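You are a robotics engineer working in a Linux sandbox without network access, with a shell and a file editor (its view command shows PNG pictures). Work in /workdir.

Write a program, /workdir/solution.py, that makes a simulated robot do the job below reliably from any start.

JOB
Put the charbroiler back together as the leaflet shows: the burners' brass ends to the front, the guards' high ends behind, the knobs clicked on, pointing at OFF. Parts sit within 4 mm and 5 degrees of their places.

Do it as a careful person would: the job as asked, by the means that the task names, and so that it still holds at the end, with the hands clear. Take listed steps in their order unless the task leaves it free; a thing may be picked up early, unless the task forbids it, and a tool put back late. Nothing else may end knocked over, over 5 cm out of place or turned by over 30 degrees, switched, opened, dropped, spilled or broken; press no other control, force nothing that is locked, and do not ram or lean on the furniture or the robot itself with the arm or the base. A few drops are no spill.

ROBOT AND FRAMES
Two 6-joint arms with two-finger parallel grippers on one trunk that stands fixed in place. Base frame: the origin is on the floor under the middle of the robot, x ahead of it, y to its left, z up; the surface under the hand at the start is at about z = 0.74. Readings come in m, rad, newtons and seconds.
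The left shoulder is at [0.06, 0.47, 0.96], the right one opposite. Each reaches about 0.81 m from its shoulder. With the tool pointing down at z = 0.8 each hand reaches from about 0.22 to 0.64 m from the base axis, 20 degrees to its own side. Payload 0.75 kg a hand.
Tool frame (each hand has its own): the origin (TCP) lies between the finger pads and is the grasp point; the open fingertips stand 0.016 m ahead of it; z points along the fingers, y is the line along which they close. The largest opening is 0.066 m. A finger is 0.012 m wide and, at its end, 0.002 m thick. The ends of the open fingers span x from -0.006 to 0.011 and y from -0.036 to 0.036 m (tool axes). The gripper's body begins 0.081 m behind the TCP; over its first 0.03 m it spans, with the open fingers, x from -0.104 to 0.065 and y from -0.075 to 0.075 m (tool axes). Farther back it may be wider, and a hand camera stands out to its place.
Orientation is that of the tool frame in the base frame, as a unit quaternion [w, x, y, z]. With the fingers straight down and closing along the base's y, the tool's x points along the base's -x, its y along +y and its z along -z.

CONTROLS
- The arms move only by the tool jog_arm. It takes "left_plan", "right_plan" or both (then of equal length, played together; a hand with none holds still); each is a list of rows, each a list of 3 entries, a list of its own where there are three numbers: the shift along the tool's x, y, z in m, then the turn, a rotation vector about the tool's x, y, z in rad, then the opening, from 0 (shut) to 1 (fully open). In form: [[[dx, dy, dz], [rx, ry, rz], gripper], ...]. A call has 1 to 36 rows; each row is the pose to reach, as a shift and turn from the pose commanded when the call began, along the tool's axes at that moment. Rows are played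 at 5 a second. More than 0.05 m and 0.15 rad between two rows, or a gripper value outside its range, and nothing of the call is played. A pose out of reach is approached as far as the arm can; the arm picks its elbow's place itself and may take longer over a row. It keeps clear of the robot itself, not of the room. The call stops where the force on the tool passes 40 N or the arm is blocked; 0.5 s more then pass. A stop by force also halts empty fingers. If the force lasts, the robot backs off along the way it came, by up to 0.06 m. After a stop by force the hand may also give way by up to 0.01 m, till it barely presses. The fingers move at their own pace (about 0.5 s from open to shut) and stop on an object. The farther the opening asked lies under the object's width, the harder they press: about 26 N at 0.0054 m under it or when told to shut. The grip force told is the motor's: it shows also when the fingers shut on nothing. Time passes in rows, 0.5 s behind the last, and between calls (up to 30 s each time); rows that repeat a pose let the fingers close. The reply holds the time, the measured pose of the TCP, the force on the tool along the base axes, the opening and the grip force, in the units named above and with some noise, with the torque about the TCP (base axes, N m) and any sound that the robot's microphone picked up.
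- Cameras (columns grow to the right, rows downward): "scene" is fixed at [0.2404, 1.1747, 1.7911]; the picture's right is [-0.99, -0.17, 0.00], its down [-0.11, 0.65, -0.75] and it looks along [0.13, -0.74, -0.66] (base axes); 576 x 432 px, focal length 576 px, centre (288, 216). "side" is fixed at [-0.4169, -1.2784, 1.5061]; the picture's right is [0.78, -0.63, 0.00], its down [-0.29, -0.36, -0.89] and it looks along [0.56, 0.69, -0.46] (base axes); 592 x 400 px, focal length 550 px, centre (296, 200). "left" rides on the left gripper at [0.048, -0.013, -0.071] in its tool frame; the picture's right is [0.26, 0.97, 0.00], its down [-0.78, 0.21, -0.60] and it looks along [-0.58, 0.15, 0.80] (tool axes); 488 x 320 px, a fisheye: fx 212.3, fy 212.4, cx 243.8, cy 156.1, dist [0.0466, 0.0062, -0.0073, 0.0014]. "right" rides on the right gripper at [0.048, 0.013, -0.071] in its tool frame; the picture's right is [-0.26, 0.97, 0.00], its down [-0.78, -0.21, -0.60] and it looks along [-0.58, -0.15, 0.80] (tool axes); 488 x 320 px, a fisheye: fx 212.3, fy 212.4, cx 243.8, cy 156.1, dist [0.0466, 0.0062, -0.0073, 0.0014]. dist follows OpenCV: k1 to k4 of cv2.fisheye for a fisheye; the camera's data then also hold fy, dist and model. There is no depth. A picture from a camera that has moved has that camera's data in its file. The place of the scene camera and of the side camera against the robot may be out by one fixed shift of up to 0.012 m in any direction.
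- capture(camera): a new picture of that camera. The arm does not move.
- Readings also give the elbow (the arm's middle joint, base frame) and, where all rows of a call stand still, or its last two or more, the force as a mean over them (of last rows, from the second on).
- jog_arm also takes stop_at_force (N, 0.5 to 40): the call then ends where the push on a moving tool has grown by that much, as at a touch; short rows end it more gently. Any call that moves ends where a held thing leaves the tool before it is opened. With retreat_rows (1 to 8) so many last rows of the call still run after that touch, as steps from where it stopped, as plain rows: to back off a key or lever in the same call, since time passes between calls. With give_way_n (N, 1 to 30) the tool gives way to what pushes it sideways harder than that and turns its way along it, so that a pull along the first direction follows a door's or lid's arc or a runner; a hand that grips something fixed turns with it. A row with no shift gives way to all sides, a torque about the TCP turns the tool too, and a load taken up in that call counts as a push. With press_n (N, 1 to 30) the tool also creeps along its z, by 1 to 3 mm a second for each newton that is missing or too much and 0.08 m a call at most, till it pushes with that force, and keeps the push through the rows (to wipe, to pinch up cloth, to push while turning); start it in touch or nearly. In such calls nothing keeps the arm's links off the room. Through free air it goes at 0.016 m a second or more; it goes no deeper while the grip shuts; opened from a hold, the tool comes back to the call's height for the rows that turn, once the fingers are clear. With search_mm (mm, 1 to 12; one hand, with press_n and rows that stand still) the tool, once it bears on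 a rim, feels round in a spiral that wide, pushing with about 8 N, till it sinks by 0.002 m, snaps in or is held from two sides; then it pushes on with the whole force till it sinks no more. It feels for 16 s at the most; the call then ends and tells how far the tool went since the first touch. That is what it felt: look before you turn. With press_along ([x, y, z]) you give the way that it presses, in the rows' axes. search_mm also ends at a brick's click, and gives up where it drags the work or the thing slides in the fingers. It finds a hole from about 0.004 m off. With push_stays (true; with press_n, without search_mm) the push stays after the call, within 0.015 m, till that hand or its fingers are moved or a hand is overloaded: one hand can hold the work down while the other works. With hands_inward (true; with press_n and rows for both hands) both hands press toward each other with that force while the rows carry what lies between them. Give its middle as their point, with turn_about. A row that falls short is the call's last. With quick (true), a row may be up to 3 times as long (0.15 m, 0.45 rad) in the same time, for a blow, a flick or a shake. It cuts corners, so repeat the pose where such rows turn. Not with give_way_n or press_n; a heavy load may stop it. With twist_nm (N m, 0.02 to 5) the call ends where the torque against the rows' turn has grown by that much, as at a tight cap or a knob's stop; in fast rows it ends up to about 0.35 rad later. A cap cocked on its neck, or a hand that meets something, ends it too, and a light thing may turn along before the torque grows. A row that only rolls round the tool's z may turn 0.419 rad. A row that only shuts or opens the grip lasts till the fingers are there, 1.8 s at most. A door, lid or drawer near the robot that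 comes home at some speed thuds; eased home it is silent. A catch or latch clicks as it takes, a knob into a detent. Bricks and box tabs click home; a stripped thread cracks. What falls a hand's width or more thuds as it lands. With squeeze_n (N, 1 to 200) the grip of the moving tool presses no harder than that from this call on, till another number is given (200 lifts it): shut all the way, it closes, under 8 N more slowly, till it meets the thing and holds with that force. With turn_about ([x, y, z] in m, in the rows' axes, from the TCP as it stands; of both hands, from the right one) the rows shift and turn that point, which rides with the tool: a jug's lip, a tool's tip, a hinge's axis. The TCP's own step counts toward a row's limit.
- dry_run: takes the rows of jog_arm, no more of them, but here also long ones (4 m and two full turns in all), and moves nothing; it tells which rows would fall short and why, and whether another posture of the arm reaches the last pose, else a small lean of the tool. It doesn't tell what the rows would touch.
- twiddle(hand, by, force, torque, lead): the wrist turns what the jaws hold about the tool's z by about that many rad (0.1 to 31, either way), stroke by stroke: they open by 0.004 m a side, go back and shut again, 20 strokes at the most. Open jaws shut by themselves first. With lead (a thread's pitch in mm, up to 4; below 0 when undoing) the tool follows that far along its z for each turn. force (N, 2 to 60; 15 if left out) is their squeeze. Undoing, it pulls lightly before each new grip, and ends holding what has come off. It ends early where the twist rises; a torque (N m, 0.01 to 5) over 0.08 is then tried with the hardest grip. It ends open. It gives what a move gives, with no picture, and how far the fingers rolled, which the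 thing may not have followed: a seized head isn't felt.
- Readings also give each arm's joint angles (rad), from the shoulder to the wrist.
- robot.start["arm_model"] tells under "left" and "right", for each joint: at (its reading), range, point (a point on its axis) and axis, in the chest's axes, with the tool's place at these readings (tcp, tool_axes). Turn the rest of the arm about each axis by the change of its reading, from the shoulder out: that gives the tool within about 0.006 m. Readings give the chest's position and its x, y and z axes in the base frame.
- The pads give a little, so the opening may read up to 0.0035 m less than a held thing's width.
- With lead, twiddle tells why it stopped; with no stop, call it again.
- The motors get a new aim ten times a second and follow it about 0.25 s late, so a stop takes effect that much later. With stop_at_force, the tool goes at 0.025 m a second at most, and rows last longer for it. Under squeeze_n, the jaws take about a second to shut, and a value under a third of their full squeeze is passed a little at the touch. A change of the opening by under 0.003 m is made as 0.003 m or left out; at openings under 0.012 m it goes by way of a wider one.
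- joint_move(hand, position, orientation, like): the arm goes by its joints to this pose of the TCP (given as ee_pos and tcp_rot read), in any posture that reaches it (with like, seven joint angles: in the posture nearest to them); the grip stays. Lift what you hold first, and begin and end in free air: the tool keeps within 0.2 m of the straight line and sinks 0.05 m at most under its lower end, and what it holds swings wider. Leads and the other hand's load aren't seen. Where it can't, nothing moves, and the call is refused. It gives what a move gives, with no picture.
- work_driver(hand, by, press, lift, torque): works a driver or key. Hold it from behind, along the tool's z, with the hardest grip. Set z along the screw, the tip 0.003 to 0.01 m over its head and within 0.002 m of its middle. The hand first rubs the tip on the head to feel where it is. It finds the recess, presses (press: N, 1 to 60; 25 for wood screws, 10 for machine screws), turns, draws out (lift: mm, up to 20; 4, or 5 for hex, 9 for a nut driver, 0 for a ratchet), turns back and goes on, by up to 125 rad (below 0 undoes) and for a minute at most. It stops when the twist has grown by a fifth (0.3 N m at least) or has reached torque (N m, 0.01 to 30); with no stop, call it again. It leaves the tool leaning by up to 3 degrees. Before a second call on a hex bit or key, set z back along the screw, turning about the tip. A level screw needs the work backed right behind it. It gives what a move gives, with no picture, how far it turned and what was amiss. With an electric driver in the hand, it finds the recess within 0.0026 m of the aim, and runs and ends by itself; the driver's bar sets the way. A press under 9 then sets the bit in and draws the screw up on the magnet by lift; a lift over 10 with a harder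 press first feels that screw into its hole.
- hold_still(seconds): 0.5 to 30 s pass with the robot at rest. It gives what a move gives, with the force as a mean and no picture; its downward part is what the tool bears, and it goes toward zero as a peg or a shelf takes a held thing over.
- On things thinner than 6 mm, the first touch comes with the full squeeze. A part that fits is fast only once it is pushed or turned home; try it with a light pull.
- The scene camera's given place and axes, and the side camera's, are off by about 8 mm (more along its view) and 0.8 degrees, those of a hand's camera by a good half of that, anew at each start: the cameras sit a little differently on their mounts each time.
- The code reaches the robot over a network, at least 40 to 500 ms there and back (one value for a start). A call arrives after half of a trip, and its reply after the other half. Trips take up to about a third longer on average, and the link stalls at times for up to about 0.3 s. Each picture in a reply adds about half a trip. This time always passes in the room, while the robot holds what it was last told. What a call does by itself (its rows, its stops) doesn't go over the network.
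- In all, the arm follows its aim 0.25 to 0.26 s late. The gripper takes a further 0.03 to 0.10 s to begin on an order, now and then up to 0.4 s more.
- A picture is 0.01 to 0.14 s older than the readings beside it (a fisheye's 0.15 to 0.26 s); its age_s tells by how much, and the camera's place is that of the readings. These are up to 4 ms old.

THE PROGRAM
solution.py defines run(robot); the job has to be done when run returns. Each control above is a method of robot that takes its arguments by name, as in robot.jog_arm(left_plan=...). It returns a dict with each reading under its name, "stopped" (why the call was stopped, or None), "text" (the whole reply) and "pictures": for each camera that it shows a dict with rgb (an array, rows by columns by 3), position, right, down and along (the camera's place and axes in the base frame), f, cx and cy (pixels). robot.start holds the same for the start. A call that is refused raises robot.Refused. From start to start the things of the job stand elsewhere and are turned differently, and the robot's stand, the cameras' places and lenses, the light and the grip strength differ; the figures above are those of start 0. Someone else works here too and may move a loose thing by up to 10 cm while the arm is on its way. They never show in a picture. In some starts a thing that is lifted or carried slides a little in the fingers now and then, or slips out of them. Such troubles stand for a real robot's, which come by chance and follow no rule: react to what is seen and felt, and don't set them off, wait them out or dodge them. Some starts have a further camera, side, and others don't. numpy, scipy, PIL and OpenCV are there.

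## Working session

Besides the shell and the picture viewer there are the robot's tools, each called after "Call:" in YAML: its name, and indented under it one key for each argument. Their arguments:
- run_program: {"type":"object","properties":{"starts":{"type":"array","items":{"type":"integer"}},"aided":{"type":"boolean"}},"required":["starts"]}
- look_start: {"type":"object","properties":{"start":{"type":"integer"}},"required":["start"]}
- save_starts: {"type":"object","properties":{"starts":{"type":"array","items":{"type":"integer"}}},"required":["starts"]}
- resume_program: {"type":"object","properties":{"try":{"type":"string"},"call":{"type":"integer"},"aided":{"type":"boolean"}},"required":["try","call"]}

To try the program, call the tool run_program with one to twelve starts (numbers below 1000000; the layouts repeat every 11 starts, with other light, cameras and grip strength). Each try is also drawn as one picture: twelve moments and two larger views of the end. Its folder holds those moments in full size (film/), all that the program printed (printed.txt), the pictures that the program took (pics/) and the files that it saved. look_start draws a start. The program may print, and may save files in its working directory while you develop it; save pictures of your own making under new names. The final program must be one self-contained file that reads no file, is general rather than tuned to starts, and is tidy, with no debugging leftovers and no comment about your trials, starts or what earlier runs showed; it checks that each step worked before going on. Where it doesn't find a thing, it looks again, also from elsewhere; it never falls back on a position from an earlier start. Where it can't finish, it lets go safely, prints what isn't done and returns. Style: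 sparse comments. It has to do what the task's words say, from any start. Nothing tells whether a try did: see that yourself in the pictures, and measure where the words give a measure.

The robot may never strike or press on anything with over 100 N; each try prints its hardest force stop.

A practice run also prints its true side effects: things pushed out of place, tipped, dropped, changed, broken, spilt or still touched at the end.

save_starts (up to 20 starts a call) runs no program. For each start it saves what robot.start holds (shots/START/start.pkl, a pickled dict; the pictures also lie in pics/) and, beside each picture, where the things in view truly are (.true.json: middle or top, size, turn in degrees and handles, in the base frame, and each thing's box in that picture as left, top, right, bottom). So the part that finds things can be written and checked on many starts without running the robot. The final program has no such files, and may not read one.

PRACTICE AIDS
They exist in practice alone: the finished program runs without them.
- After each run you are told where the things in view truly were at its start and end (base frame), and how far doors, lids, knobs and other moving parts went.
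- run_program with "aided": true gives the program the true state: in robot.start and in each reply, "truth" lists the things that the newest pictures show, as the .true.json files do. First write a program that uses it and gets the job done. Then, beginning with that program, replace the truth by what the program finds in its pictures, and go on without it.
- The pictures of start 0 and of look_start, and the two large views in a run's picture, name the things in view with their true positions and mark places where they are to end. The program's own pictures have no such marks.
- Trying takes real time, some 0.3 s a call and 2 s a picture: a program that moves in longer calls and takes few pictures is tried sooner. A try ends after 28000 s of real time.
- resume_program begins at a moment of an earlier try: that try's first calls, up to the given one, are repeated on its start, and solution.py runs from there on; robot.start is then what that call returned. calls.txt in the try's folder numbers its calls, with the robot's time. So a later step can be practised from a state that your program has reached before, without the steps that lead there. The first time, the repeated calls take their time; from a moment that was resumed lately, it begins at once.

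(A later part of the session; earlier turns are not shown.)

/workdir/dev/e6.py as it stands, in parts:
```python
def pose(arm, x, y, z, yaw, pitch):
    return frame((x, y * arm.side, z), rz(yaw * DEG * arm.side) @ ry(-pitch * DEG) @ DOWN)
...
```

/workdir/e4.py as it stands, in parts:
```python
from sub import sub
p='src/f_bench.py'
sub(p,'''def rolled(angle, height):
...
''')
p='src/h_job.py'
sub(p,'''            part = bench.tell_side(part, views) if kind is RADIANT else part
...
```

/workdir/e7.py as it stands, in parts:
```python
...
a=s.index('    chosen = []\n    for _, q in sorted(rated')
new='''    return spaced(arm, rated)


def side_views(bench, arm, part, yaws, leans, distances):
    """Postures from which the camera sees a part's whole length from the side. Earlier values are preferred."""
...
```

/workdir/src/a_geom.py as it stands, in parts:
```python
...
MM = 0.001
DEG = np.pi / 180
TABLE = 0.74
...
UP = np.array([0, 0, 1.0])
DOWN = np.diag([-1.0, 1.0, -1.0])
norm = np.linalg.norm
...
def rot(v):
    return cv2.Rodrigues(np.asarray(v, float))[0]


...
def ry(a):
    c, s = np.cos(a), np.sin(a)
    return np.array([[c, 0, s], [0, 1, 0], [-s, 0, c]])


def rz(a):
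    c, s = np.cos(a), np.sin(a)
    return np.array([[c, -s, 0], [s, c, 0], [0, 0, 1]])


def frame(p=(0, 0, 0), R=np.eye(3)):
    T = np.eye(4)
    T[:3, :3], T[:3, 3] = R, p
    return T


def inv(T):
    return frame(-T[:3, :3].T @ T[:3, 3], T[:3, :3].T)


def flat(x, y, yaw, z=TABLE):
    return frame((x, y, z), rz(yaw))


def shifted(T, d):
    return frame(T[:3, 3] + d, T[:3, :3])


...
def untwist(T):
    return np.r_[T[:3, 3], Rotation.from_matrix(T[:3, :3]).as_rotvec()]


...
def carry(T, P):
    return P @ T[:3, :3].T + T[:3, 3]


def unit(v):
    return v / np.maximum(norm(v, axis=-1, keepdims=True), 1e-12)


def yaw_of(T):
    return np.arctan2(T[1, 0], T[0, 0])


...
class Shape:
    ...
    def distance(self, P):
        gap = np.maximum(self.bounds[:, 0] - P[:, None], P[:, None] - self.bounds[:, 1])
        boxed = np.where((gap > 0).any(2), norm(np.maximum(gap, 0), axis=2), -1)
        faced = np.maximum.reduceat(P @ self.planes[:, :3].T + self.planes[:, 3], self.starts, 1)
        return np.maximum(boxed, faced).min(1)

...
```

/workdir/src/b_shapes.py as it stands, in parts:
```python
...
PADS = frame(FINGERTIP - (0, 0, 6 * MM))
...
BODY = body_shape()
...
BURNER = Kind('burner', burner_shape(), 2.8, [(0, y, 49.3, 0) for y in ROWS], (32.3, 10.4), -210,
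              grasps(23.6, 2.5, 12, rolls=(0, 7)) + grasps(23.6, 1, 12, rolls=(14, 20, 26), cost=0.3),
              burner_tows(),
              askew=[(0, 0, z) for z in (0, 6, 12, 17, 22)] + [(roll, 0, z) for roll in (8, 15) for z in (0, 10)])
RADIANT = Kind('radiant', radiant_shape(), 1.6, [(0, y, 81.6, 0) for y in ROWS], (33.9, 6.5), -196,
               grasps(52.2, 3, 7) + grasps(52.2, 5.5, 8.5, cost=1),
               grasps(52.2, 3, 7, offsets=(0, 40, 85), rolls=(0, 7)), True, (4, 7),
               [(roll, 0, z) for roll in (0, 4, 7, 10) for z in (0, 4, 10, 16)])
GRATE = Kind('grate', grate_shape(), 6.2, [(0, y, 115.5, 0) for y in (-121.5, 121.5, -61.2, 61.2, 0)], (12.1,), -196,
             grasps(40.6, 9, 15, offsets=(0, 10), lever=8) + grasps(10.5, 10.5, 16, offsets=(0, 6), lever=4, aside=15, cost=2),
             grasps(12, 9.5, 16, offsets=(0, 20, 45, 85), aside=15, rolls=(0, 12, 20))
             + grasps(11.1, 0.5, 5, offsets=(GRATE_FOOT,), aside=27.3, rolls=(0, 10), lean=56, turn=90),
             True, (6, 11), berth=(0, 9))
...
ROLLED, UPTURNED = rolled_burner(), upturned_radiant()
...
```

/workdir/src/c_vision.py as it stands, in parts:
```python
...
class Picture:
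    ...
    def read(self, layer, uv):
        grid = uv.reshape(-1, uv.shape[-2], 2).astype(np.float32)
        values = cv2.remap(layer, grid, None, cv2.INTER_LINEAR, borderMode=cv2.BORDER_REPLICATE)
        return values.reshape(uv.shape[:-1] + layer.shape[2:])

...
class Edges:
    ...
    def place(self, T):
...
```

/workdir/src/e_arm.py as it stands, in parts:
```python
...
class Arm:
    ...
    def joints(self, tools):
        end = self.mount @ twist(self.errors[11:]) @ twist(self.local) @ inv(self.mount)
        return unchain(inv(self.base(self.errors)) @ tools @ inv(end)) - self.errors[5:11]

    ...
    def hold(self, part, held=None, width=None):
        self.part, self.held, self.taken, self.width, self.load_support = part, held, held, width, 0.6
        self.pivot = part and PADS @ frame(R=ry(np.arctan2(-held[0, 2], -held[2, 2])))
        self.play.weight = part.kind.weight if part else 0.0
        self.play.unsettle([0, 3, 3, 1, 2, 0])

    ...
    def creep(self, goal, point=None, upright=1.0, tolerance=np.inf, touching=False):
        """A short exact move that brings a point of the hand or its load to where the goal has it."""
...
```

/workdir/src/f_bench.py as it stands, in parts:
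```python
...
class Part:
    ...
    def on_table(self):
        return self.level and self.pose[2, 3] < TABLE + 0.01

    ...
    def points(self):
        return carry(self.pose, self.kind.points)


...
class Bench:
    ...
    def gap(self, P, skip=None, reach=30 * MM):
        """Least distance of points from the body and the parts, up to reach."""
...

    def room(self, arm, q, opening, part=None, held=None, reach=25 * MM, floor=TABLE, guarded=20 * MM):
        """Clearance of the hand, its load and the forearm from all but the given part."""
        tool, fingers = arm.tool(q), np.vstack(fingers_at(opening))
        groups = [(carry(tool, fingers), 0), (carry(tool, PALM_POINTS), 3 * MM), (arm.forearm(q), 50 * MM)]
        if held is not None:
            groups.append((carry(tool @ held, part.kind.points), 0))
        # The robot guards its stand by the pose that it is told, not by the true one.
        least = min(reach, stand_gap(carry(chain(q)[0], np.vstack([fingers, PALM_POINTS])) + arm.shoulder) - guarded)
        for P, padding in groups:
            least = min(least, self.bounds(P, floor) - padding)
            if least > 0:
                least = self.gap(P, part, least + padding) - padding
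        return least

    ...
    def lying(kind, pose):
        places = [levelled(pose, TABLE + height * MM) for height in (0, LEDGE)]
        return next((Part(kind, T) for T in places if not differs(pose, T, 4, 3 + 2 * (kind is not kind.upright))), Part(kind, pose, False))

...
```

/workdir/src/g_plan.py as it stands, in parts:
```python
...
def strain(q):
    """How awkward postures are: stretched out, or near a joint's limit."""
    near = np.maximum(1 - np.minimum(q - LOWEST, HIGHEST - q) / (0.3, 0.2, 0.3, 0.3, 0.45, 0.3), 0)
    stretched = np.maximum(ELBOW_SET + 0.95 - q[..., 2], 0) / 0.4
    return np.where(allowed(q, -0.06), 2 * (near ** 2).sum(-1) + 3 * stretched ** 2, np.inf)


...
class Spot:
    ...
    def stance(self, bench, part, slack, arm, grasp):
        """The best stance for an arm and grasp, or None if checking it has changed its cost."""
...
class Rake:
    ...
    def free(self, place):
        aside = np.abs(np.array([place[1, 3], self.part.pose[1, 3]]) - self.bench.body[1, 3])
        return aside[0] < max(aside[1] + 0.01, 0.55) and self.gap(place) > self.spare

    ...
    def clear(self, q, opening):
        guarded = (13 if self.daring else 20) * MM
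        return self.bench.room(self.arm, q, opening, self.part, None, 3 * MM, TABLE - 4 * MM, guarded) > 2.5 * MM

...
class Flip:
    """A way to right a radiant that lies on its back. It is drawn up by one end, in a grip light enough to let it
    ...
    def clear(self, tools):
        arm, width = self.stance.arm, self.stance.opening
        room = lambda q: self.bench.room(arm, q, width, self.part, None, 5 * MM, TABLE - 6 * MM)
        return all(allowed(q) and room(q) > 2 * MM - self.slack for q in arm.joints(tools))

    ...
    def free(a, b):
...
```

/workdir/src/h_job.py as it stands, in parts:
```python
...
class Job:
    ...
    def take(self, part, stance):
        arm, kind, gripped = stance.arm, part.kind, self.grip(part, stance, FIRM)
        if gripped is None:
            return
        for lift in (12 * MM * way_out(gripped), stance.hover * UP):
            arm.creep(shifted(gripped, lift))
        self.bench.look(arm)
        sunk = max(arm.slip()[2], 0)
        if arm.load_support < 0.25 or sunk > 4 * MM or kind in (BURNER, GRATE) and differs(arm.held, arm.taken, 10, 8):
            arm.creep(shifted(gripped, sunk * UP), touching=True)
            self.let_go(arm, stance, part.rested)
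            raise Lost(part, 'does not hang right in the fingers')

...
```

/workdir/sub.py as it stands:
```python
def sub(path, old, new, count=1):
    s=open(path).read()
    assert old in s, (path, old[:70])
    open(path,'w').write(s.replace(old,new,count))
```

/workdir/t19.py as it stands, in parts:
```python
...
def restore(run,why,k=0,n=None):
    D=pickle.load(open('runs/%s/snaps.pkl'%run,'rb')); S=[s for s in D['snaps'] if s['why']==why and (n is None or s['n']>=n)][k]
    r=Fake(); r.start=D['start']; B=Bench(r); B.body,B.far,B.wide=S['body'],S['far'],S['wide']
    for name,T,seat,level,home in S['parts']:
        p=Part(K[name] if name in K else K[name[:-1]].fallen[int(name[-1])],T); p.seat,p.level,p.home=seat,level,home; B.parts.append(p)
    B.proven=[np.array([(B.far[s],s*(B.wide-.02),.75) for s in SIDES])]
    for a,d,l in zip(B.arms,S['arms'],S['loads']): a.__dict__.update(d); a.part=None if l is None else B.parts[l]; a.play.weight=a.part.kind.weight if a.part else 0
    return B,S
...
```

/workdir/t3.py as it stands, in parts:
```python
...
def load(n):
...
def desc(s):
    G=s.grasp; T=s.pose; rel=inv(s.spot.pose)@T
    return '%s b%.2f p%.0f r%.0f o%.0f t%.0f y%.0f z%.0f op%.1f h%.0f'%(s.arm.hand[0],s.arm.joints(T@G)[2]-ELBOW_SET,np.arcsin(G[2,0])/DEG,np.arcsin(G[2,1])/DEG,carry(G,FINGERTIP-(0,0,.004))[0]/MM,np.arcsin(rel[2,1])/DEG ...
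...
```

View /workdir/runs/055_start125/film.png

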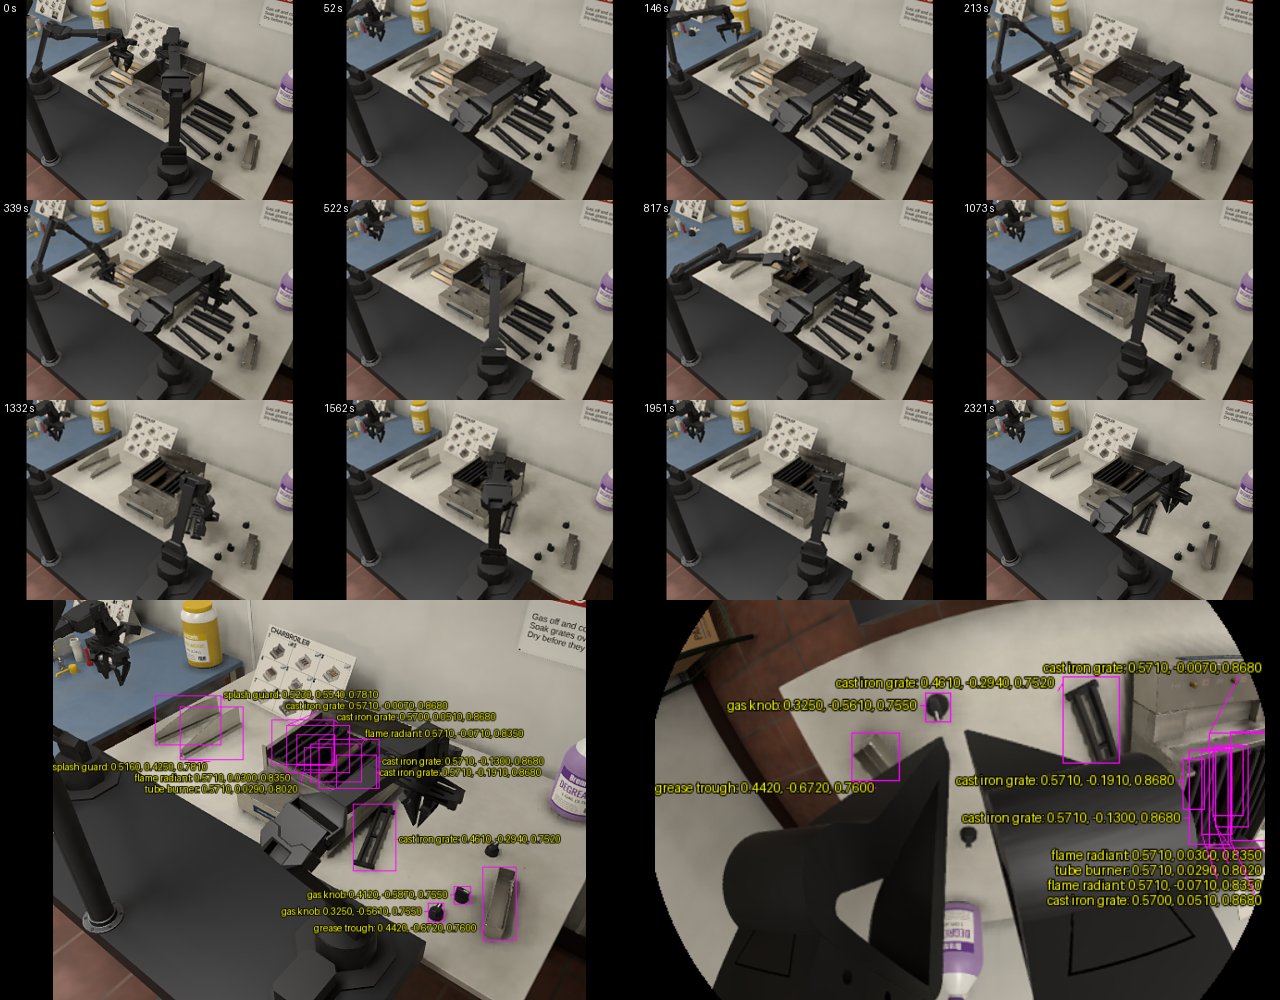

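View /workdir/runs/055_start123/film.png

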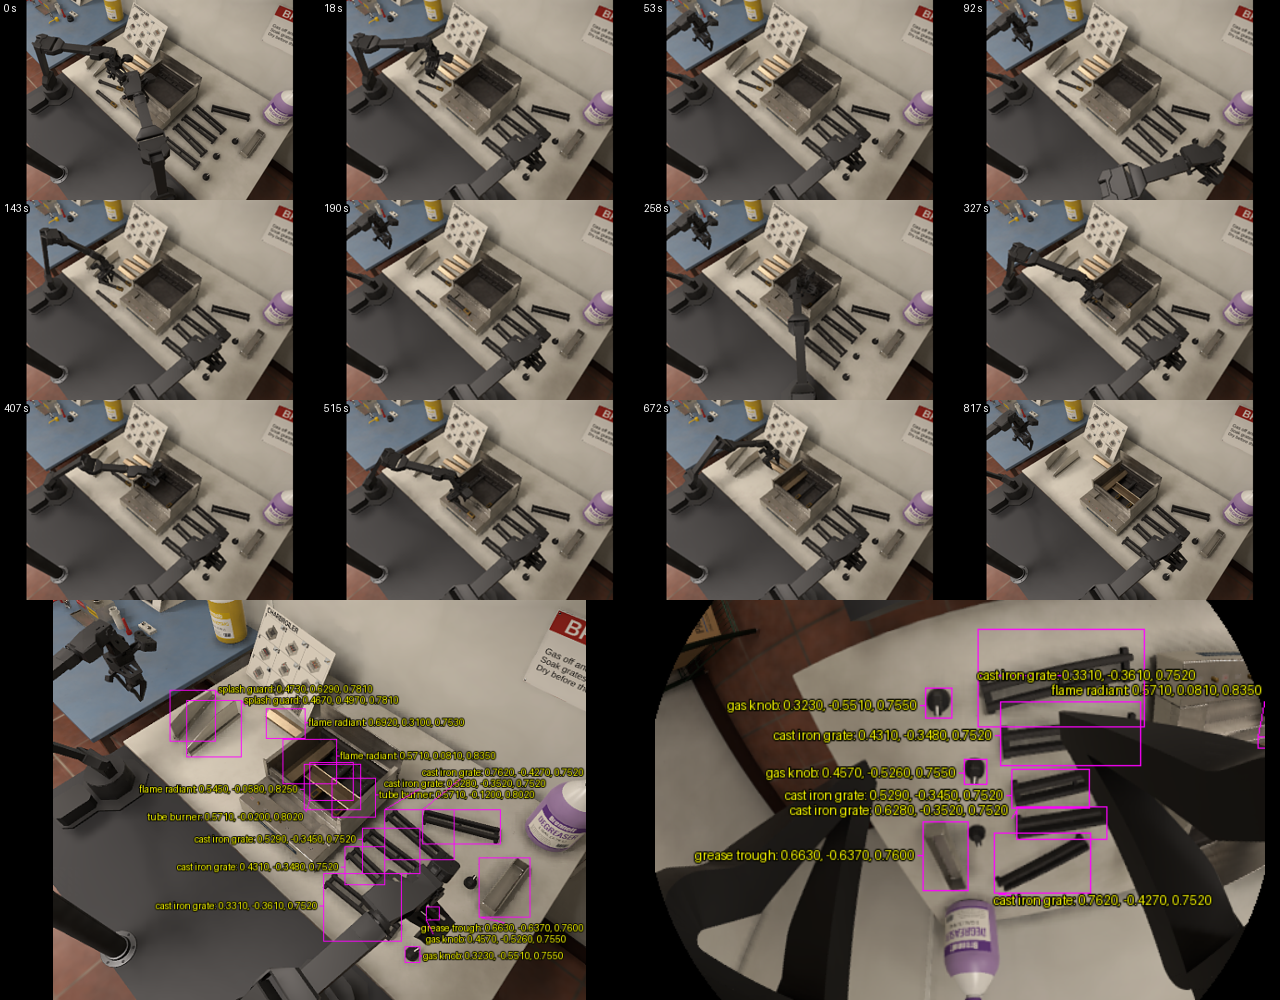

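```bash
cd /workdir && awk '$1>=640 {printf "%s:%s%s ", $1, substr($4,1,1), (NF>4? "[" $5 $6 $7 $8 "]":"")}' runs/055_start125/calls.txt | cut -c1-2500; echo; ls runs/055_start125/pics | grep png | awk -F_ '$1>=640' | tr '\n' ' ' | sed 's/.png//g; s/_right/r/g; s/_left/l/g' | cut -c1-1500; echo; python3 - <<'E'
import json,glob,numpy as np
for f in sorted(glob.glob('runs/055_start125/pics/*_right.json')):
    n=int(f.split('/')[-1].split('_')[0])
    if 700<=n<=860:
        d=json.load(open(f)); print(n,np.round(d['position'],3),np.round(d['along'],2),np.round(d['right'],2))
print(d.keys())
E
```

```text
640:j 641:c 642:j 643:j 644:j 645:j 646:j 647:j 648:j 649:c 650:j 651:j 652:j 653:j 654:c 655:j 656:c 657:j 658:c 659:j 660:c 661:j 662:c 663:j 664:c 665:j 666:c 667:j 668:c 669:j 670:c 671:j 672:c 673:j 674:c 675:j 676:c 677:j 678:c 679:j 680:c 681:j 682:c 683:j 684:c 685:j 686:j 687:j 688:c 689:j 690:c 691:j 692:c 693:j 694:c 695:j 696:c 697:j 698:c 699:j 700:c 701:j 702:c 703:j 704:c 705:j 706:c 707:j 708:c 709:j 710:c 711:j 712:c 713:j 714:c 715:j 716:c 717:j 718:c 719:j 720:j 721:c 722:j 723:c 724:j 725:j 726:j 727:j 728:j 729:j 730:j 731:j 732:j 733:j 734:j 735:j 736:j 737:j 738:j 739:c 740:j 741:c 742:j 743:j 744:c 745:j 746:c 747:j 748:c 749:j 750:c 751:j 752:c 753:j 754:j 755:c 756:j 757:c 758:j 759:j 760:j 761:j 762:j 763:j 764:j 765:j 766:j 767:j 768:j 769:j 770:j 771:c 772:j 773:c 774:j 775:c 776:j 777:c 778:j 779:c 780:j 781:c 782:j 783:c 784:j 785:j 786:c 787:j 788:c 789:j 790:j 791:j 792:j 793:j 794:j 795:j 796:j 797:j 798:j 799:j 800:j 801:j 802:c 803:j 804:c 805:j 806:c 807:j 808:c 809:j 810:c 811:j 812:c 813:j 814:c 815:j 816:j 817:c 818:j 819:c 820:j 821:j 822:j 823:j 824:j 825:j 826:j 827:j 828:j 829:j 830:j 831:j 832:j 833:c 834:j 835:c 836:j 837:j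 838:c 839:j 840:c 841:j 842:c 843:j 844:c 845:j 846:c 847:j 848:j 849:c 850:j 851:c 852:j 853:j 854:j 855:j 856:j 857:j 858:j 859:j 860:j 861:j 862:j 863:c 864:j 865:c 866:j 867:j 868:c 869:j 870:c 871:j 872:c 873:j 874:c 875:j 876:c 877:j 878:j 879:c 880:j 881:c 882:j 883:j 884:j 885:j 886:j 887:j 888:j 889:j 890:j 891:j 892:j 893:j 894:j 895:c 896:j 897:c 898:j 899:c 900:j 901:c 902:j 903:c 904:j 905:c 906:j 907:c 908:j 909:j 910:c 911:j 912:c 913:j 914:j 915:j 916:j 917:j 918:j 919:j 920:j 921:j 922:j 923:j 924:c 925:j 926:c 927:j 928:j 929:j 930:c 931:j 932:j 933:c 934:j 935:c 936:j 937:c 938:j 939:c 940:j 941:j 942:c 943:j 944:c 945:j 946:j 947:j 948:c 949:j 950:c 951:j 952:c 953:j 954:c 955:j 956:c 957:j 958:j 959:c 960:j 961:c 962:j 963:j 964:j 965:j 966:j 967:j 968:j 969:j 970:j 971:j 972:j 973:j 974:j 

1000r 1002r 1005r 1007r 1011r 1013r 1015r 1017r 1019r 1023r 1025r 642r 651r 655r 665r 669r 671r 679r 685r 687r 692r 695r 704r 709l 711l 713l 715l 717l 719l 721l 723l 725l 727l 729l 731l 733l 735l 738l 740l 744r 746r 748r 750r 752r 754r 756r 758r 760r 762r 764r 766r 768r 770r 772r 774r 778r 780r 796r 798r 801r 803r 805r 807r 809r 813r 815r 829r 831r 833r 835r 837r 839r 841r 845r 847r 861r 863r 865r 867r 869r 871r 873r 877r 879r 893r 895r 898r 900r 902r 904r 906r 910r 912r 924r 926r 929r 931r 933r 935r 937r 940r 942r 957r 959r 961r 963r 965r 967r 969r 972r 974r 986r 988r 993l 996r 998r 

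704 [ 0.545 -0.028  1.007] [ 0.15  0.11 -0.98] [-0.17 -0.98 -0.14]
744 [ 0.29  -0.172  1.13 ] [ 0.52  0.31 -0.8 ] [-0.59  0.8  -0.07]
746 [ 0.379 -0.088  1.139] [ 0.73 -0.19 -0.65] [0.25 0.97 0.  ]
748 [ 0.264 -0.203  1.136] [ 0.5  -0.04 -0.87] [-0.11  0.99 -0.11]
750 [ 0.352 -0.419  1.15 ] [ 0.1  0.6 -0.8] [-0.99  0.16 -0.  ]
752 [ 0.493 -0.331  1.135] [ 0.77 -0.19 -0.61] [ 0.24  0.97 -0.  ]
754 [ 0.372 -0.371  1.15 ] [ 0.59 -0.2  -0.78] [ 0.24  0.97 -0.07]
756 [ 0.251 -0.391  1.161] [ 0.37 -0.21 -0.91] [ 0.23  0.97 -0.13]
758 [ 0.253 -0.611  1.157] [ 0.47 -0.19 -0.86] [ 0.24  0.97 -0.09]
760 [ 0.417 -0.609  1.144] [ 0.68 -0.18 -0.71] [ 0.23  0.97 -0.03]
762 [ 0.533 -0.447  1.135] [ 0.76 -0.2  -0.62] [ 0.24  0.97 -0.01]
764 [ 0.584 -0.514  1.074] [ 0.85  0.11 -0.51] [-0.12  0.99  0.03]
766 [ 0.59  -0.347  1.082] [ 0.9  -0.17 -0.4 ] [0.21 0.98 0.05]
768 [ 0.541 -0.194  1.091] [ 0.85 -0.34 -0.39] [0.39 0.92 0.03]
770 [ 0.433 -0.404  1.068] [ 0.18 -0.63 -0.76] [ 0.96  0.29 -0.02]
772 [ 0.323 -0.59   1.076] [ 0.39  0.38 -0.84] [-0.73  0.68 -0.03]
774 [ 0.279 -0.252  1.092] [ 0.27 -0.44 -0.85] [ 0.79  0.61 -0.06]
778 [ 0.464 -0.335  0.891] [-0.07  0.3  -0.95] [ 0.23 -0.92 -0.31]
780 [ 0.463 -0.338  0.861] [-0.07  0.31 -0.95] [ 0.24 -0.92 -0.31]
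796 [ 0.484 -0.416  0.929] [-0.05  0.32 -0.95] [ 0.19 -0.93 -0.33]
798 [ 0.552 -0.33   0.931] [-0.29  0.22 -0.93] [ 0.16 -0.95 -0.27]
801 [ 0.259 -0.206  1.143] [ 0.49  0.   -0.87] [-0.14  0.99 -0.07]
803 [ 0.346 -0.418  1.156] [ 0.1   0.63 -0.77] [-0.99  0.13 -0.02]
805 [ 0.365 -0.37   1.157] [ 0.6  -0.17 -0.78] [ 0.23  0.97 -0.04]
807 [ 0.32  -0.585  1.082] [ 0.4   0.4  -0.82] [-0.75  0.67 -0.04]
809 [ 0.275 -0.252  1.1  ] [ 0.29 -0.41 -0.87] [ 0.79  0.62 -0.03]
813 [ 0.415 -0.321  0.886] [ 0.64  0.26 -0.72] [-0.19  0.97  0.18]
815 [ 0.418 -0.327  0.858] [ 0.63  0.26 -0.73] [-0.2   0.97  0.17]
829 [ 0.327 -0.285  0.909] [ 0.81  0.3  -0.51] [-0.2   0.95  0.24]
831 [ 0.315 -0.437  0.96 ] [ 0.81  0.28 -0.52] [-0.19  0.96  0.23]
833 [ 0.261 -0.206  1.142] [ 0.51 -0.02 -0.86] [-0.12  0.99 -0.09]
835 [ 0.346 -0.421  1.159] [ 0.13  0.61 -0.78] [-0.99  0.15 -0.05]
837 [ 0.367 -0.371  1.156] [ 0.61 -0.19 -0.77] [ 0.23  0.97 -0.06]
839 [ 0.319 -0.588  1.085] [ 0.42  0.37 -0.83] [-0.73  0.68 -0.07]
841 [ 0.276 -0.254  1.099] [ 0.3  -0.43 -0.85] [ 0.79  0.61 -0.03]
845 [ 0.381 -0.315  0.848] [ 0.96  0.21 -0.19] [-0.23  0.97 -0.06]
847 [ 0.378 -0.311  0.813] [ 0.96  0.22 -0.2 ] [-0.23  0.97 -0.06]
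dict_keys(['position', 'right', 'down', 'along', 'f', 'cx', 'cy', 'fy', 'dist', 'model', 'age_s'])
```

```bash
cd /workdir && awk '$1>=722 && $1<=835 {printf "%s:%s%s ", $1, $2, substr($4,1,1)}' runs/055_start125/calls.txt; echo; python3 - <<'E'
import cv2,numpy as np
ns=[778,780,796,813,815,829,845,847,861,877,879,893,910,912,924,942]
ims=[]
for n in ns:
    im=cv2.imread('runs/055_start125/pics/%03d_right.png'%n); im=np.clip((im/255.)**.7*255,0,255).astype(np.uint8); im=cv2.resize(im,None,fx=.85,fy=.85); cv2.putText(im,str(n),(5,20),0,.7,(0,255,255),2); ims.append(im)
ims+=[0*ims[0]]*2
cv2.imwrite('view/a.png',np.vstack([np.hstack(ims[i:i+3]) for i in range(0,15,3)]))
E
```

```text
722:1575.4j 723:1575.5c 724:1577.2j 725:1578.4j 726:1579.5j 727:1580.4j 728:1582.2j 729:1583.5j 730:1584.4j 731:1585.4j 732:1586.8j 733:1588.8j 734:1591.9j 735:1597.1j 736:1598.8j 737:1599.7j 738:1601.1j 739:1601.2c 740:1603.8j 741:1603.9c 742:1612.1j 743:1613.3j 744:1613.4c 745:1617.3j 746:1617.4c 747:1621.9j 748:1622.0c 749:1625.3j 750:1625.4c 751:1630.1j 752:1630.2c 753:1661.6j 754:1665.9j 755:1665.9c 756:1669.2j 757:1669.3c 758:1671.3j 759:1672.7j 760:1674.7j 761:1676.3j 762:1677.3j 763:1678.3j 764:1679.8j 765:1682.0j 766:1684.5j 767:1687.3j 768:1689.3j 769:1690.1j 770:1693.6j 771:1693.7c 772:1696.1j 773:1696.2c 774:1699.2j 775:1699.2c 776:1703.2j 777:1703.3c 778:1707.8j 779:1707.9c 780:1711.2j 781:1711.2c 782:1716.0j 783:1716.1c 784:1747.7j 785:1754.7j 786:1754.8c 787:1758.9j 788:1759.0c 789:1761.1j 790:1762.5j 791:1764.5j 792:1766.0j 793:1767.6j 794:1768.6j 795:1770.0j 796:1772.2j 797:1775.3j 798:1780.7j 799:1782.5j 800:1783.3j 801:1785.6j 802:1785.7c 803:1792.0j 804:1792.1c 805:1800.2j 806:1800.3c 807:1803.9j 808:1804.0c 809:1808.4j 810:1808.5c 811:1811.7j 812:1811.8c 813:1816.2j 814:1816.3c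 815:1847.7j 816:1855.8j 817:1855.9c 818:1859.4j 819:1859.5c 820:1861.6j 821:1862.8j 822:1864.0j 823:1865.0j 824:1867.0j 825:1868.2j 826:1869.6j 827:1871.9j 828:1874.3j 829:1879.7j 830:1881.5j 831:1882.4j 832:1883.9j 833:1884.0c 834:1886.9j 835:1887.0c 
```

View /workdir/view/a.png

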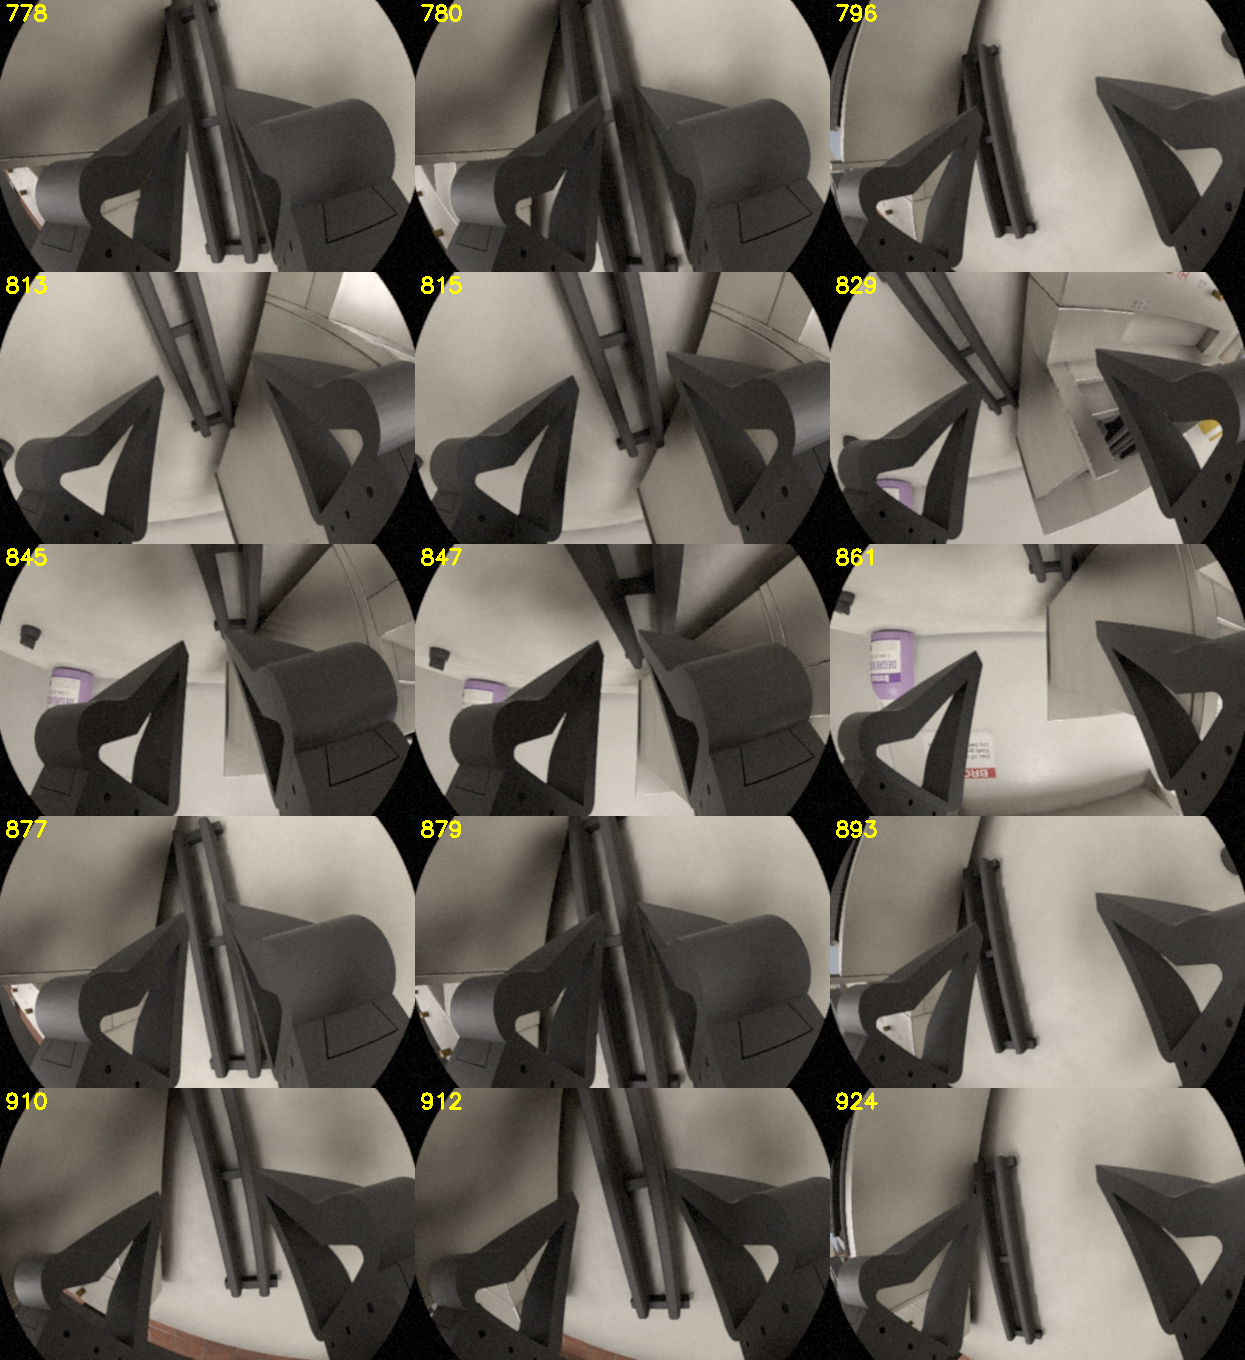

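```bash
cd /workdir && python3 - <<'E'
from sub import sub
sub('src/f_bench.py','''    def room(self, arm, q, opening,''','''    def way_clear(self, part):
        """The shift along the table that frees a part from under the body's edge; None if it is free."""
        P = part.points()
        if not part.on_table() or BODY.distance(carry(inv(self.body), P + 12 * MM * UP)).min() > 2 * MM:
            return None
        shifts = [rz(angle * DEG)[:, 0] * length * MM for length in (10, 18, 26, 34) for angle in range(0, 360, 30)]
        return max(shifts, key=lambda shift: min(self.gap(P + shift + h * MM * UP, part, 9 * MM) for h in (2, 12)))

    def room(self, arm, q, opening,''')
sub('src/h_job.py','''        if gripped is None:
            return
        for lift in''','''        if gripped is None:
            return
        shift = self.bench.way_clear(part)
        if shift is not None:
            gripped, part.rested = shifted(gripped, shift), shifted(part.rested, shift)
            part.home = part.rested
            arm.creep(gripped, upright=0.5, tolerance=3 * MM, touching=True)
        for lift in''')
import cv2,numpy as np,glob
fs=sorted(glob.glob('runs/055_start123/pics/*_left.png'),key=lambda f:int(f.split('/')[-1].split('_')[0]))[-9:]
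ims=[]
for f in fs:
    im=cv2.imread(f); im=np.clip((im/255.)**.7*255,0,255).astype(np.uint8); cv2.putText(im,f.split('/')[-1][:3],(5,20),0,.7,(0,255,255),2); ims.append(im)
cv2.imwrite('view/a.png',np.vstack([np.hstack(ims[i:i+3]) for i in range(0,9,3)]))
E
sed -n '/^class Flip/,/^def /p' src/g_plan.py; grep -n "def read" -A14 src/e_arm.py; cat t84.py
```

```text
class Flip:
    """A way to right a radiant that lies on its back. It is drawn up by one end, in a grip light enough to let it
    swing, and laid down the other way on a free piece of the table."""
    LENGTH = RADIANT.shape.high[0] + RADIANT_END * MM

    def __init__(self, bench, part, slack):
        self.bench, self.part, self.slack, self.tools, kind = bench, part, slack, [], part.kind
        costs = kind.grasp_costs + ((part.pose @ kind.grasps)[:, 2, 3] - TABLE) / (20 * MM)
        spot = Spot(bench, kind.weight, part.pose, [(np.eye(4), costs)], kind.grasps, kind.widths)
        while not self.tools and spot.least.min() < 20:
            choice = np.unravel_index(spot.least.argmin(), spot.least.shape)
            self.stance = spot.stance(bench, part, slack, *choice)
            if self.stance:
                self.lay_out(self.stance.pose @ self.stance.grasp @ PADS)
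                spot.least[choice] = np.inf

    def clear(self, tools):
        arm, width = self.stance.arm, self.stance.opening
        room = lambda q: self.bench.room(arm, q, width, self.part, None, 5 * MM, TABLE - 6 * MM)
        return all(allowed(q) and room(q) > 2 * MM - self.slack for q in arm.joints(tools))

    def lay_out(self, pads):
        heading = yaw_of(self.part.pose) + np.pi * (self.stance.grasp[0, 3] < 0)
        facing = np.pi * (pads[:3, 1] @ rz(heading)[:, 1] < 0)
        hand = lambda point, yaw, lean: frame(point, rz(yaw) @ ry(-lean * DEG) @ rz(facing) @ DOWN) @ inv(PADS)
        top = pads[:3, 3] + (self.LENGTH + 25 * MM) * UP
        way = untwist(inv(pads) @ hand(top, heading, 0) @ PADS)
        rise = [pads @ twist(way * np.repeat((share, share ** 2), 3)) @ inv(PADS) for share in (0.06, 0.25, 0.5, 0.75, 1)]
        if not self.clear(np.array(rise)):
            return
        options = []
        for x, y, turn, last in itertools.product(*[(-0.07, 0, 0.07)] * 2, range(-180, 180, 30), (32, 8)):
            foot = flat(top[0] + x, top[1] + y, heading + turn * DEG, TABLE)
            arc = [carry(foot, np.array([-np.sin(a), 0, 0.05 + 0.925 * np.cos(a)]) * self.LENGTH) for a in np.arange(7) * 15 * DEG]
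            points, leans = [np.r_[foot[:2, 3], top[2]], *arc], np.interp(range(8), (4, 7), (32, last))
            tools = np.array(rise + [hand(point, yaw_of(foot), lean) for point, lean in zip(points, leans)])
            postures = self.stance.arm.joints(tools)
            cost = strain(postures[len(rise):]).max() + np.abs(np.diff(postures, axis=0)).max() + 10 * np.hypot(x, y)
            options.append((cost, foot @ frame(RADIANT.shape.low * (1, 0, 0)), tools))
        for cost, place, tools in sorted(options, key=lambda option: option[0]):
            P = carry(place, np.vstack([RADIANT.points, RADIANT.points + (0.04, 0, 0)])) + 2 * MM * UP
            free = lambda: P[:, 0].min() > 0.22 and self.bench.bounds(P) > 0 and self.bench.gap(P, self.part) > 15 * MM - 3 * self.slack
            if cost < 12 and free() and self.clear(tools[len(rise):]):
                self.place, self.tools = place, list(tools)
                return


def find_route(bench, arm, goal, margin=20 * MM):
139:    def read(self, reply):
140-        value = lambda name: np.array(reply[f'{self.hand}_{name}'], float)
141-        turn = Rotation.from_quat(np.roll(value('tcp_rot'), -1)).as_matrix()
142-        self.reading, self.angles = frame(value('ee_pos') - self.shoulder, turn), value('joint angles')
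143-        q = self.angles[[0, 1, 3, 4, 5, 6]] * (-self.side, 1, 1, -self.side, 1, -self.side)
144-        J, miss = jacobian(q)[:3], (inv(chain(q)[0]) @ self.reading)[:3, 3]
145-        self.q = q + J.T @ np.linalg.solve(J @ J.T + 0.1 * np.eye(3), miss)
146-        self.opening = float(value('gripper_width'))
147-        if self.part:
148-            self.part.pose = self.tool() @ self.held
149-
150-    # where the hand truly is
151-
152-    def forget(self):
153-        self.errors, self.cov, self.sights = np.zeros(17), np.diag(self.DOUBT ** 2), []
exec(open('t75.py').read().split("if __name__=='__main__':\n    run")[0])
for a in sys.argv[1:]:
    run,n=a.split(':'); n=int(n)
    B,S=restore(run,'trouble',0,n); [x.hold(None) for x in B.arms]; del B.parts[S['lost']]
    up,T,level=pickle.load(open('view/found_%s_%d.pkl'%(run,n),'rb')); p=B.lying(UPTURNED,T); B.parts.append(p)
    for slack in (0,3):
        t=time.time(); F=Flip(B,p,slack*MM); print(a,p.level,slack,'%.1fs'%(time.time()-t),F.tools and (desc(F.stance),F.place[:2,3]/MM,round(yaw_of(F.place)/DEG)))
        if F.tools:
            q=F.stance.arm.joints(np.array(F.tools)); print(np.c_[[carry(T,PADS[:3,3])/MM for T in F.tools],q/DEG].round()); break
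```

View /workdir/view/a.png

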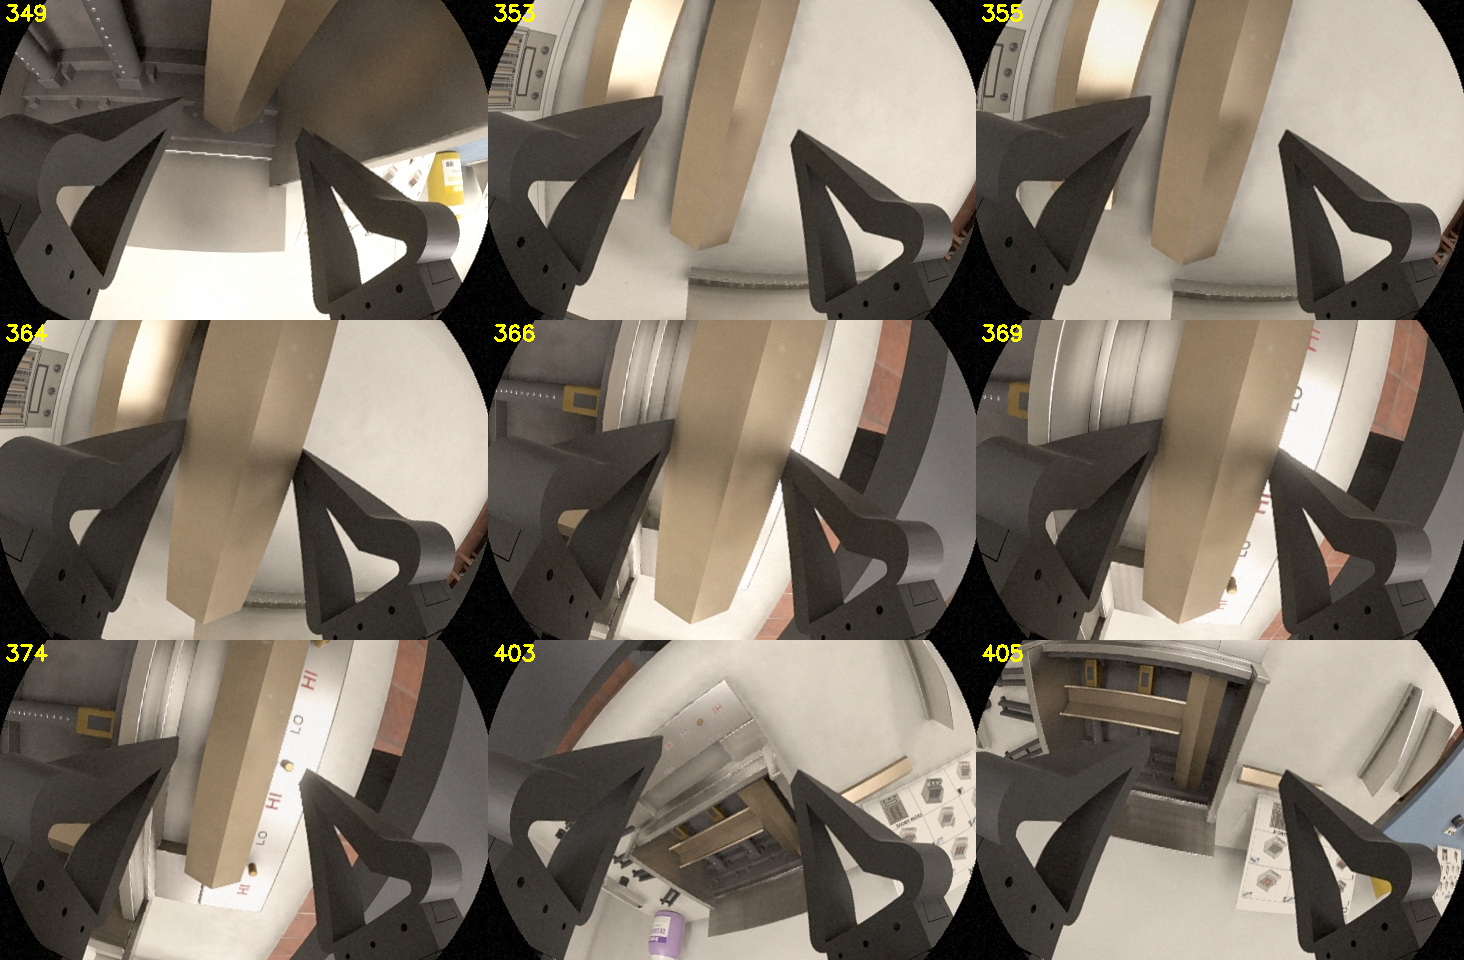

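```bash
cd /workdir && cp -r src src_bak056 && python3 - <<'E'
from sub import sub
s=open('src/g_plan.py').read()
a=s.index("    def lay_out(self, pads):"); b=s.index("        for cost, place, tools in sorted(options")
s=s[:a]+'''    def lifts(self, start):
        """Where to draw the end up to, with the hand's lean there and the spots to stand the other end on:
        close by, or else beyond the firebox's wall."""
        top, arm = start + (self.LENGTH + 25 * MM) * UP, self.stance.arm
        yield top, 0, top[:2] + list(itertools.product((-0.07, 0, 0.07), repeat=2))
        feet = np.array(list(itertools.product((0.3, 0.38, 0.46, 0.54), (0.24, 0.32, 0.4, 0.48)))) * (1, np.sign(arm.shoulder[1]))
        for pull, lean in itertools.product((0, 0.06, 0.12, 0.18), (0, 20, -20, 40, -40)):
            yield np.r_[start[:2] + pull * unit((arm.shoulder - start)[:2]), TABLE + 0.19 + self.LENGTH], lean, feet

    def hand(self, point, yaw, lean):
        return frame(point, rz(yaw) @ ry(-lean * DEG) @ rz(self.facing) @ DOWN) @ inv(PADS)

    def lay_out(self, pads):
        heading, start, tried = yaw_of(self.part.pose) + np.pi * (self.stance.grasp[0, 3] < 0), pads[:3, 3], 0
        self.facing = np.pi * (pads[:3, 1] @ rz(heading)[:, 1] < 0)
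        for top, lean, feet in self.lifts(start):
            turn = untwist(inv(pads) @ self.hand(top, heading, lean) @ PADS)[3:]
            rise = [frame(start + (top - start) * share ** np.array([2.5, 2.5, 1]), pads[:3, :3] @ rot(turn * share ** (1 if lean else 2)))
                    @ inv(PADS) for share in (0.06, 0.25, 0.5, 0.75, 1)]
            if self.clear(np.array(rise)):
                self.lay_down(rise, np.r_[top, heading, lean], feet)
                tried += 1
            if self.tools or tried > 1:
                return

    def lay_down(self, rise, hanging, feet):
        options = []
        for (x, y), turn, last in itertools.product(feet, range(-180, 180, 30), (32, 8)):
            foot, distance = flat(x, y, hanging[3] + turn * DEG, TABLE), norm(hanging[:2] - (x, y))
            way = np.linspace(hanging, (x, y, hanging[2], hanging[3] + turn * DEG, 32), int(distance / 0.1) + 2)[1:]
            arc = [carry(foot, np.array([-np.sin(a), 0, 0.05 + 0.925 * np.cos(a)]) * self.LENGTH) for a in np.arange(7) * 15 * DEG]
            tools = np.array(rise + [self.hand(stop[:3], *stop[3:]) for stop in way]
                             + [self.hand(point, yaw_of(foot), lean) for point, lean in zip(arc, np.interp(range(7), (3, 6), (32, last)))])
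            postures = self.stance.arm.joints(tools)
            cost = strain(postures[len(rise):]).max() + np.abs(np.diff(postures, axis=0)).max() + 10 * distance
            options.append((cost, foot @ frame(RADIANT.shape.low * (1, 0, 0)), tools))
'''+s[b:]
open('src/g_plan.py','w').write(s)
E
cat > t91.py <<'E'
exec(open('t75.py').read().split("if __name__=='__main__':\n    run")[0])
def state():
    B,S=restore('053_start112','advance',0); [x.hold(None) for x in B.arms]
    bs=[p for p in B.parts if p.kind is BURNER]; rs=sorted((p for p in B.parts if p.kind is RADIANT),key=lambda p:p.pose[0,3])
    for k,p in enumerate(bs): p.pose,p.seat=B.body@BURNER.seats[k],k
    rs[0].pose,rs[0].seat=B.body@RADIANT.seats[1],1; B.parts.remove(rs[1]); return B
def show(B,p,name):
    for slack in (0,3):
        t=time.time(); F=Flip(B,p,slack*MM); print(name,slack,'%.1fs'%(time.time()-t),F.tools and (desc(F.stance),F.place[:2,3]/MM,round(yaw_of(F.place)/DEG)),flush=True)
        if F.tools: return F
if sys.argv[1]=='a':
  for k,(x,y,z,yaw) in enumerate([(-25,-38,73,90),(-25,-38,73,-90),(0,-50,73,60),(0,-45,73,10),(-210,0,79.5,90)]):
    B=state(); p=Part(UPTURNED,B.body@flat(x*MM,y*MM,yaw*DEG,z*MM),False); B.parts.append(p); F=show(B,p,(x,y,yaw))
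    if F and k==0: q=F.stance.arm.joints(np.array(F.tools)); print(np.c_[[carry(T,PADS[:3,3])/MM for T in F.tools],q/DEG].round(),flush=True)
else:
  B=state(); g=[p for p in B.parts if p.kind is GRATE]; print([B.way_clear(p) for p in B.parts]); [B.parts.remove(p) for p in g[1:]]
  g[0].pose=B.body@flat(-.109,-.224,18*DEG,0); print('shift',B.way_clear(g[0])/MM,flush=True)
  for run,n in (('048_start94',253),('049_start108',244),('049_start108',325)):
    B,S=restore(run,'trouble',0,n); [x.hold(None) for x in B.arms]; del B.parts[S['lost']]
    up,T,level=pickle.load(open('view/found_%s_%d.pkl'%(run,n),'rb')); p=B.lying(UPTURNED,T); B.parts.append(p); show(B,p,(run,n))
E
export OMP_NUM_THREADS=1; timeout 70 python3 t91.py a > /tmp/o1 2>&1 & timeout 70 python3 t91.py b > /tmp/o2 2>&1; wait; cat /tmp/o1 /tmp/o2; grep -n "def twist" -A3 src/a_geom.py
```

```text
(-25, -38, 90) 0 2.0s ('l b0.82 p15 r-24 o88 t0 y0 z0 op3.5 h50', array([324.1, 304.1]), 60)
[[ 544.   28.  853.  -44.   48.   57.    5.   46. -133.]
 [ 542.   31.  909.  -41.   45.   53.   -4.   54. -128.]
 [ 529.   42.  982.  -38.   40.   49.  -14.   65. -125.]
 [ 501.   67. 1056.  -35.   32.   50.  -22.   74. -124.]
 [ 456.  109. 1129.  -31.   20.   57.  -31.   81. -124.]
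 [ 437.  182. 1129.  -29.   19.   52.  -18.  100. -119.]
 [ 418.  254. 1129.  -30.   14.   57.   -1.  108. -108.]
 [ 399.  327. 1129.  -31.    4.   71.   17.  106.  -97.]
 [ 380.  400. 1129.  -33.   -9.   90.   35.   98.  -90.]
 [ 380.  400.  934.  -33.   -2.  122.   38.   66. -110.]
 [ 354.  356.  928.  -42.   -1.  121.   36.   69. -118.]
 [ 330.  314.  909.  -50.    4.  120.   35.   71. -126.]
 [ 309.  278.  880.  -57.    9.  119.   33.   69. -134.]
 [ 293.  251.  842.  -58.   13.  120.   27.   60. -134.]
 [ 283.  234.  798.  -57.   17.  122.   22.   49. -131.]
 [ 280.  228.  750.  -53.   23.  124.   15.   35. -125.]]
(-25, -38, -90) 0 0.0s []
(-25, -38, -90) 3 0.0s []
(0, -50, 60) 0 0.4s []
(0, -50, 60) 3 1.0s []
(0, -45, 10) 0 0.0s []
(0, -45, 10) 3 0.1s []
(-210, 0, 90) 0 6.9s ('l b0.88 p-22 r24 o-87 t0 y0 z0 op6.9 h50', array([355.9, 335.9]), -120)
[None, None, None, None, None, None, None, None, None, None, None, None, None, None, None, None]
shift [ -0. -18.   0.]
('048_start94', 253) 0 0.2s ('l b2.29 p29 r24 o87 t0 y0 z0 op5.0 h50', array([327.2, 301.6]), 65)
('049_start108', 244) 0 0.7s ('l b1.80 p7 r-24 o-88 t-0 y0 z0 op6.9 h50', array([331.6, 419.9]), -64)
('049_start108', 325) 0 0.0s []
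('049_start108', 325) 3 0.0s []
65:def twist(d):
66-    return frame(d[:3], rot(d[3:]))
67-
68-
```

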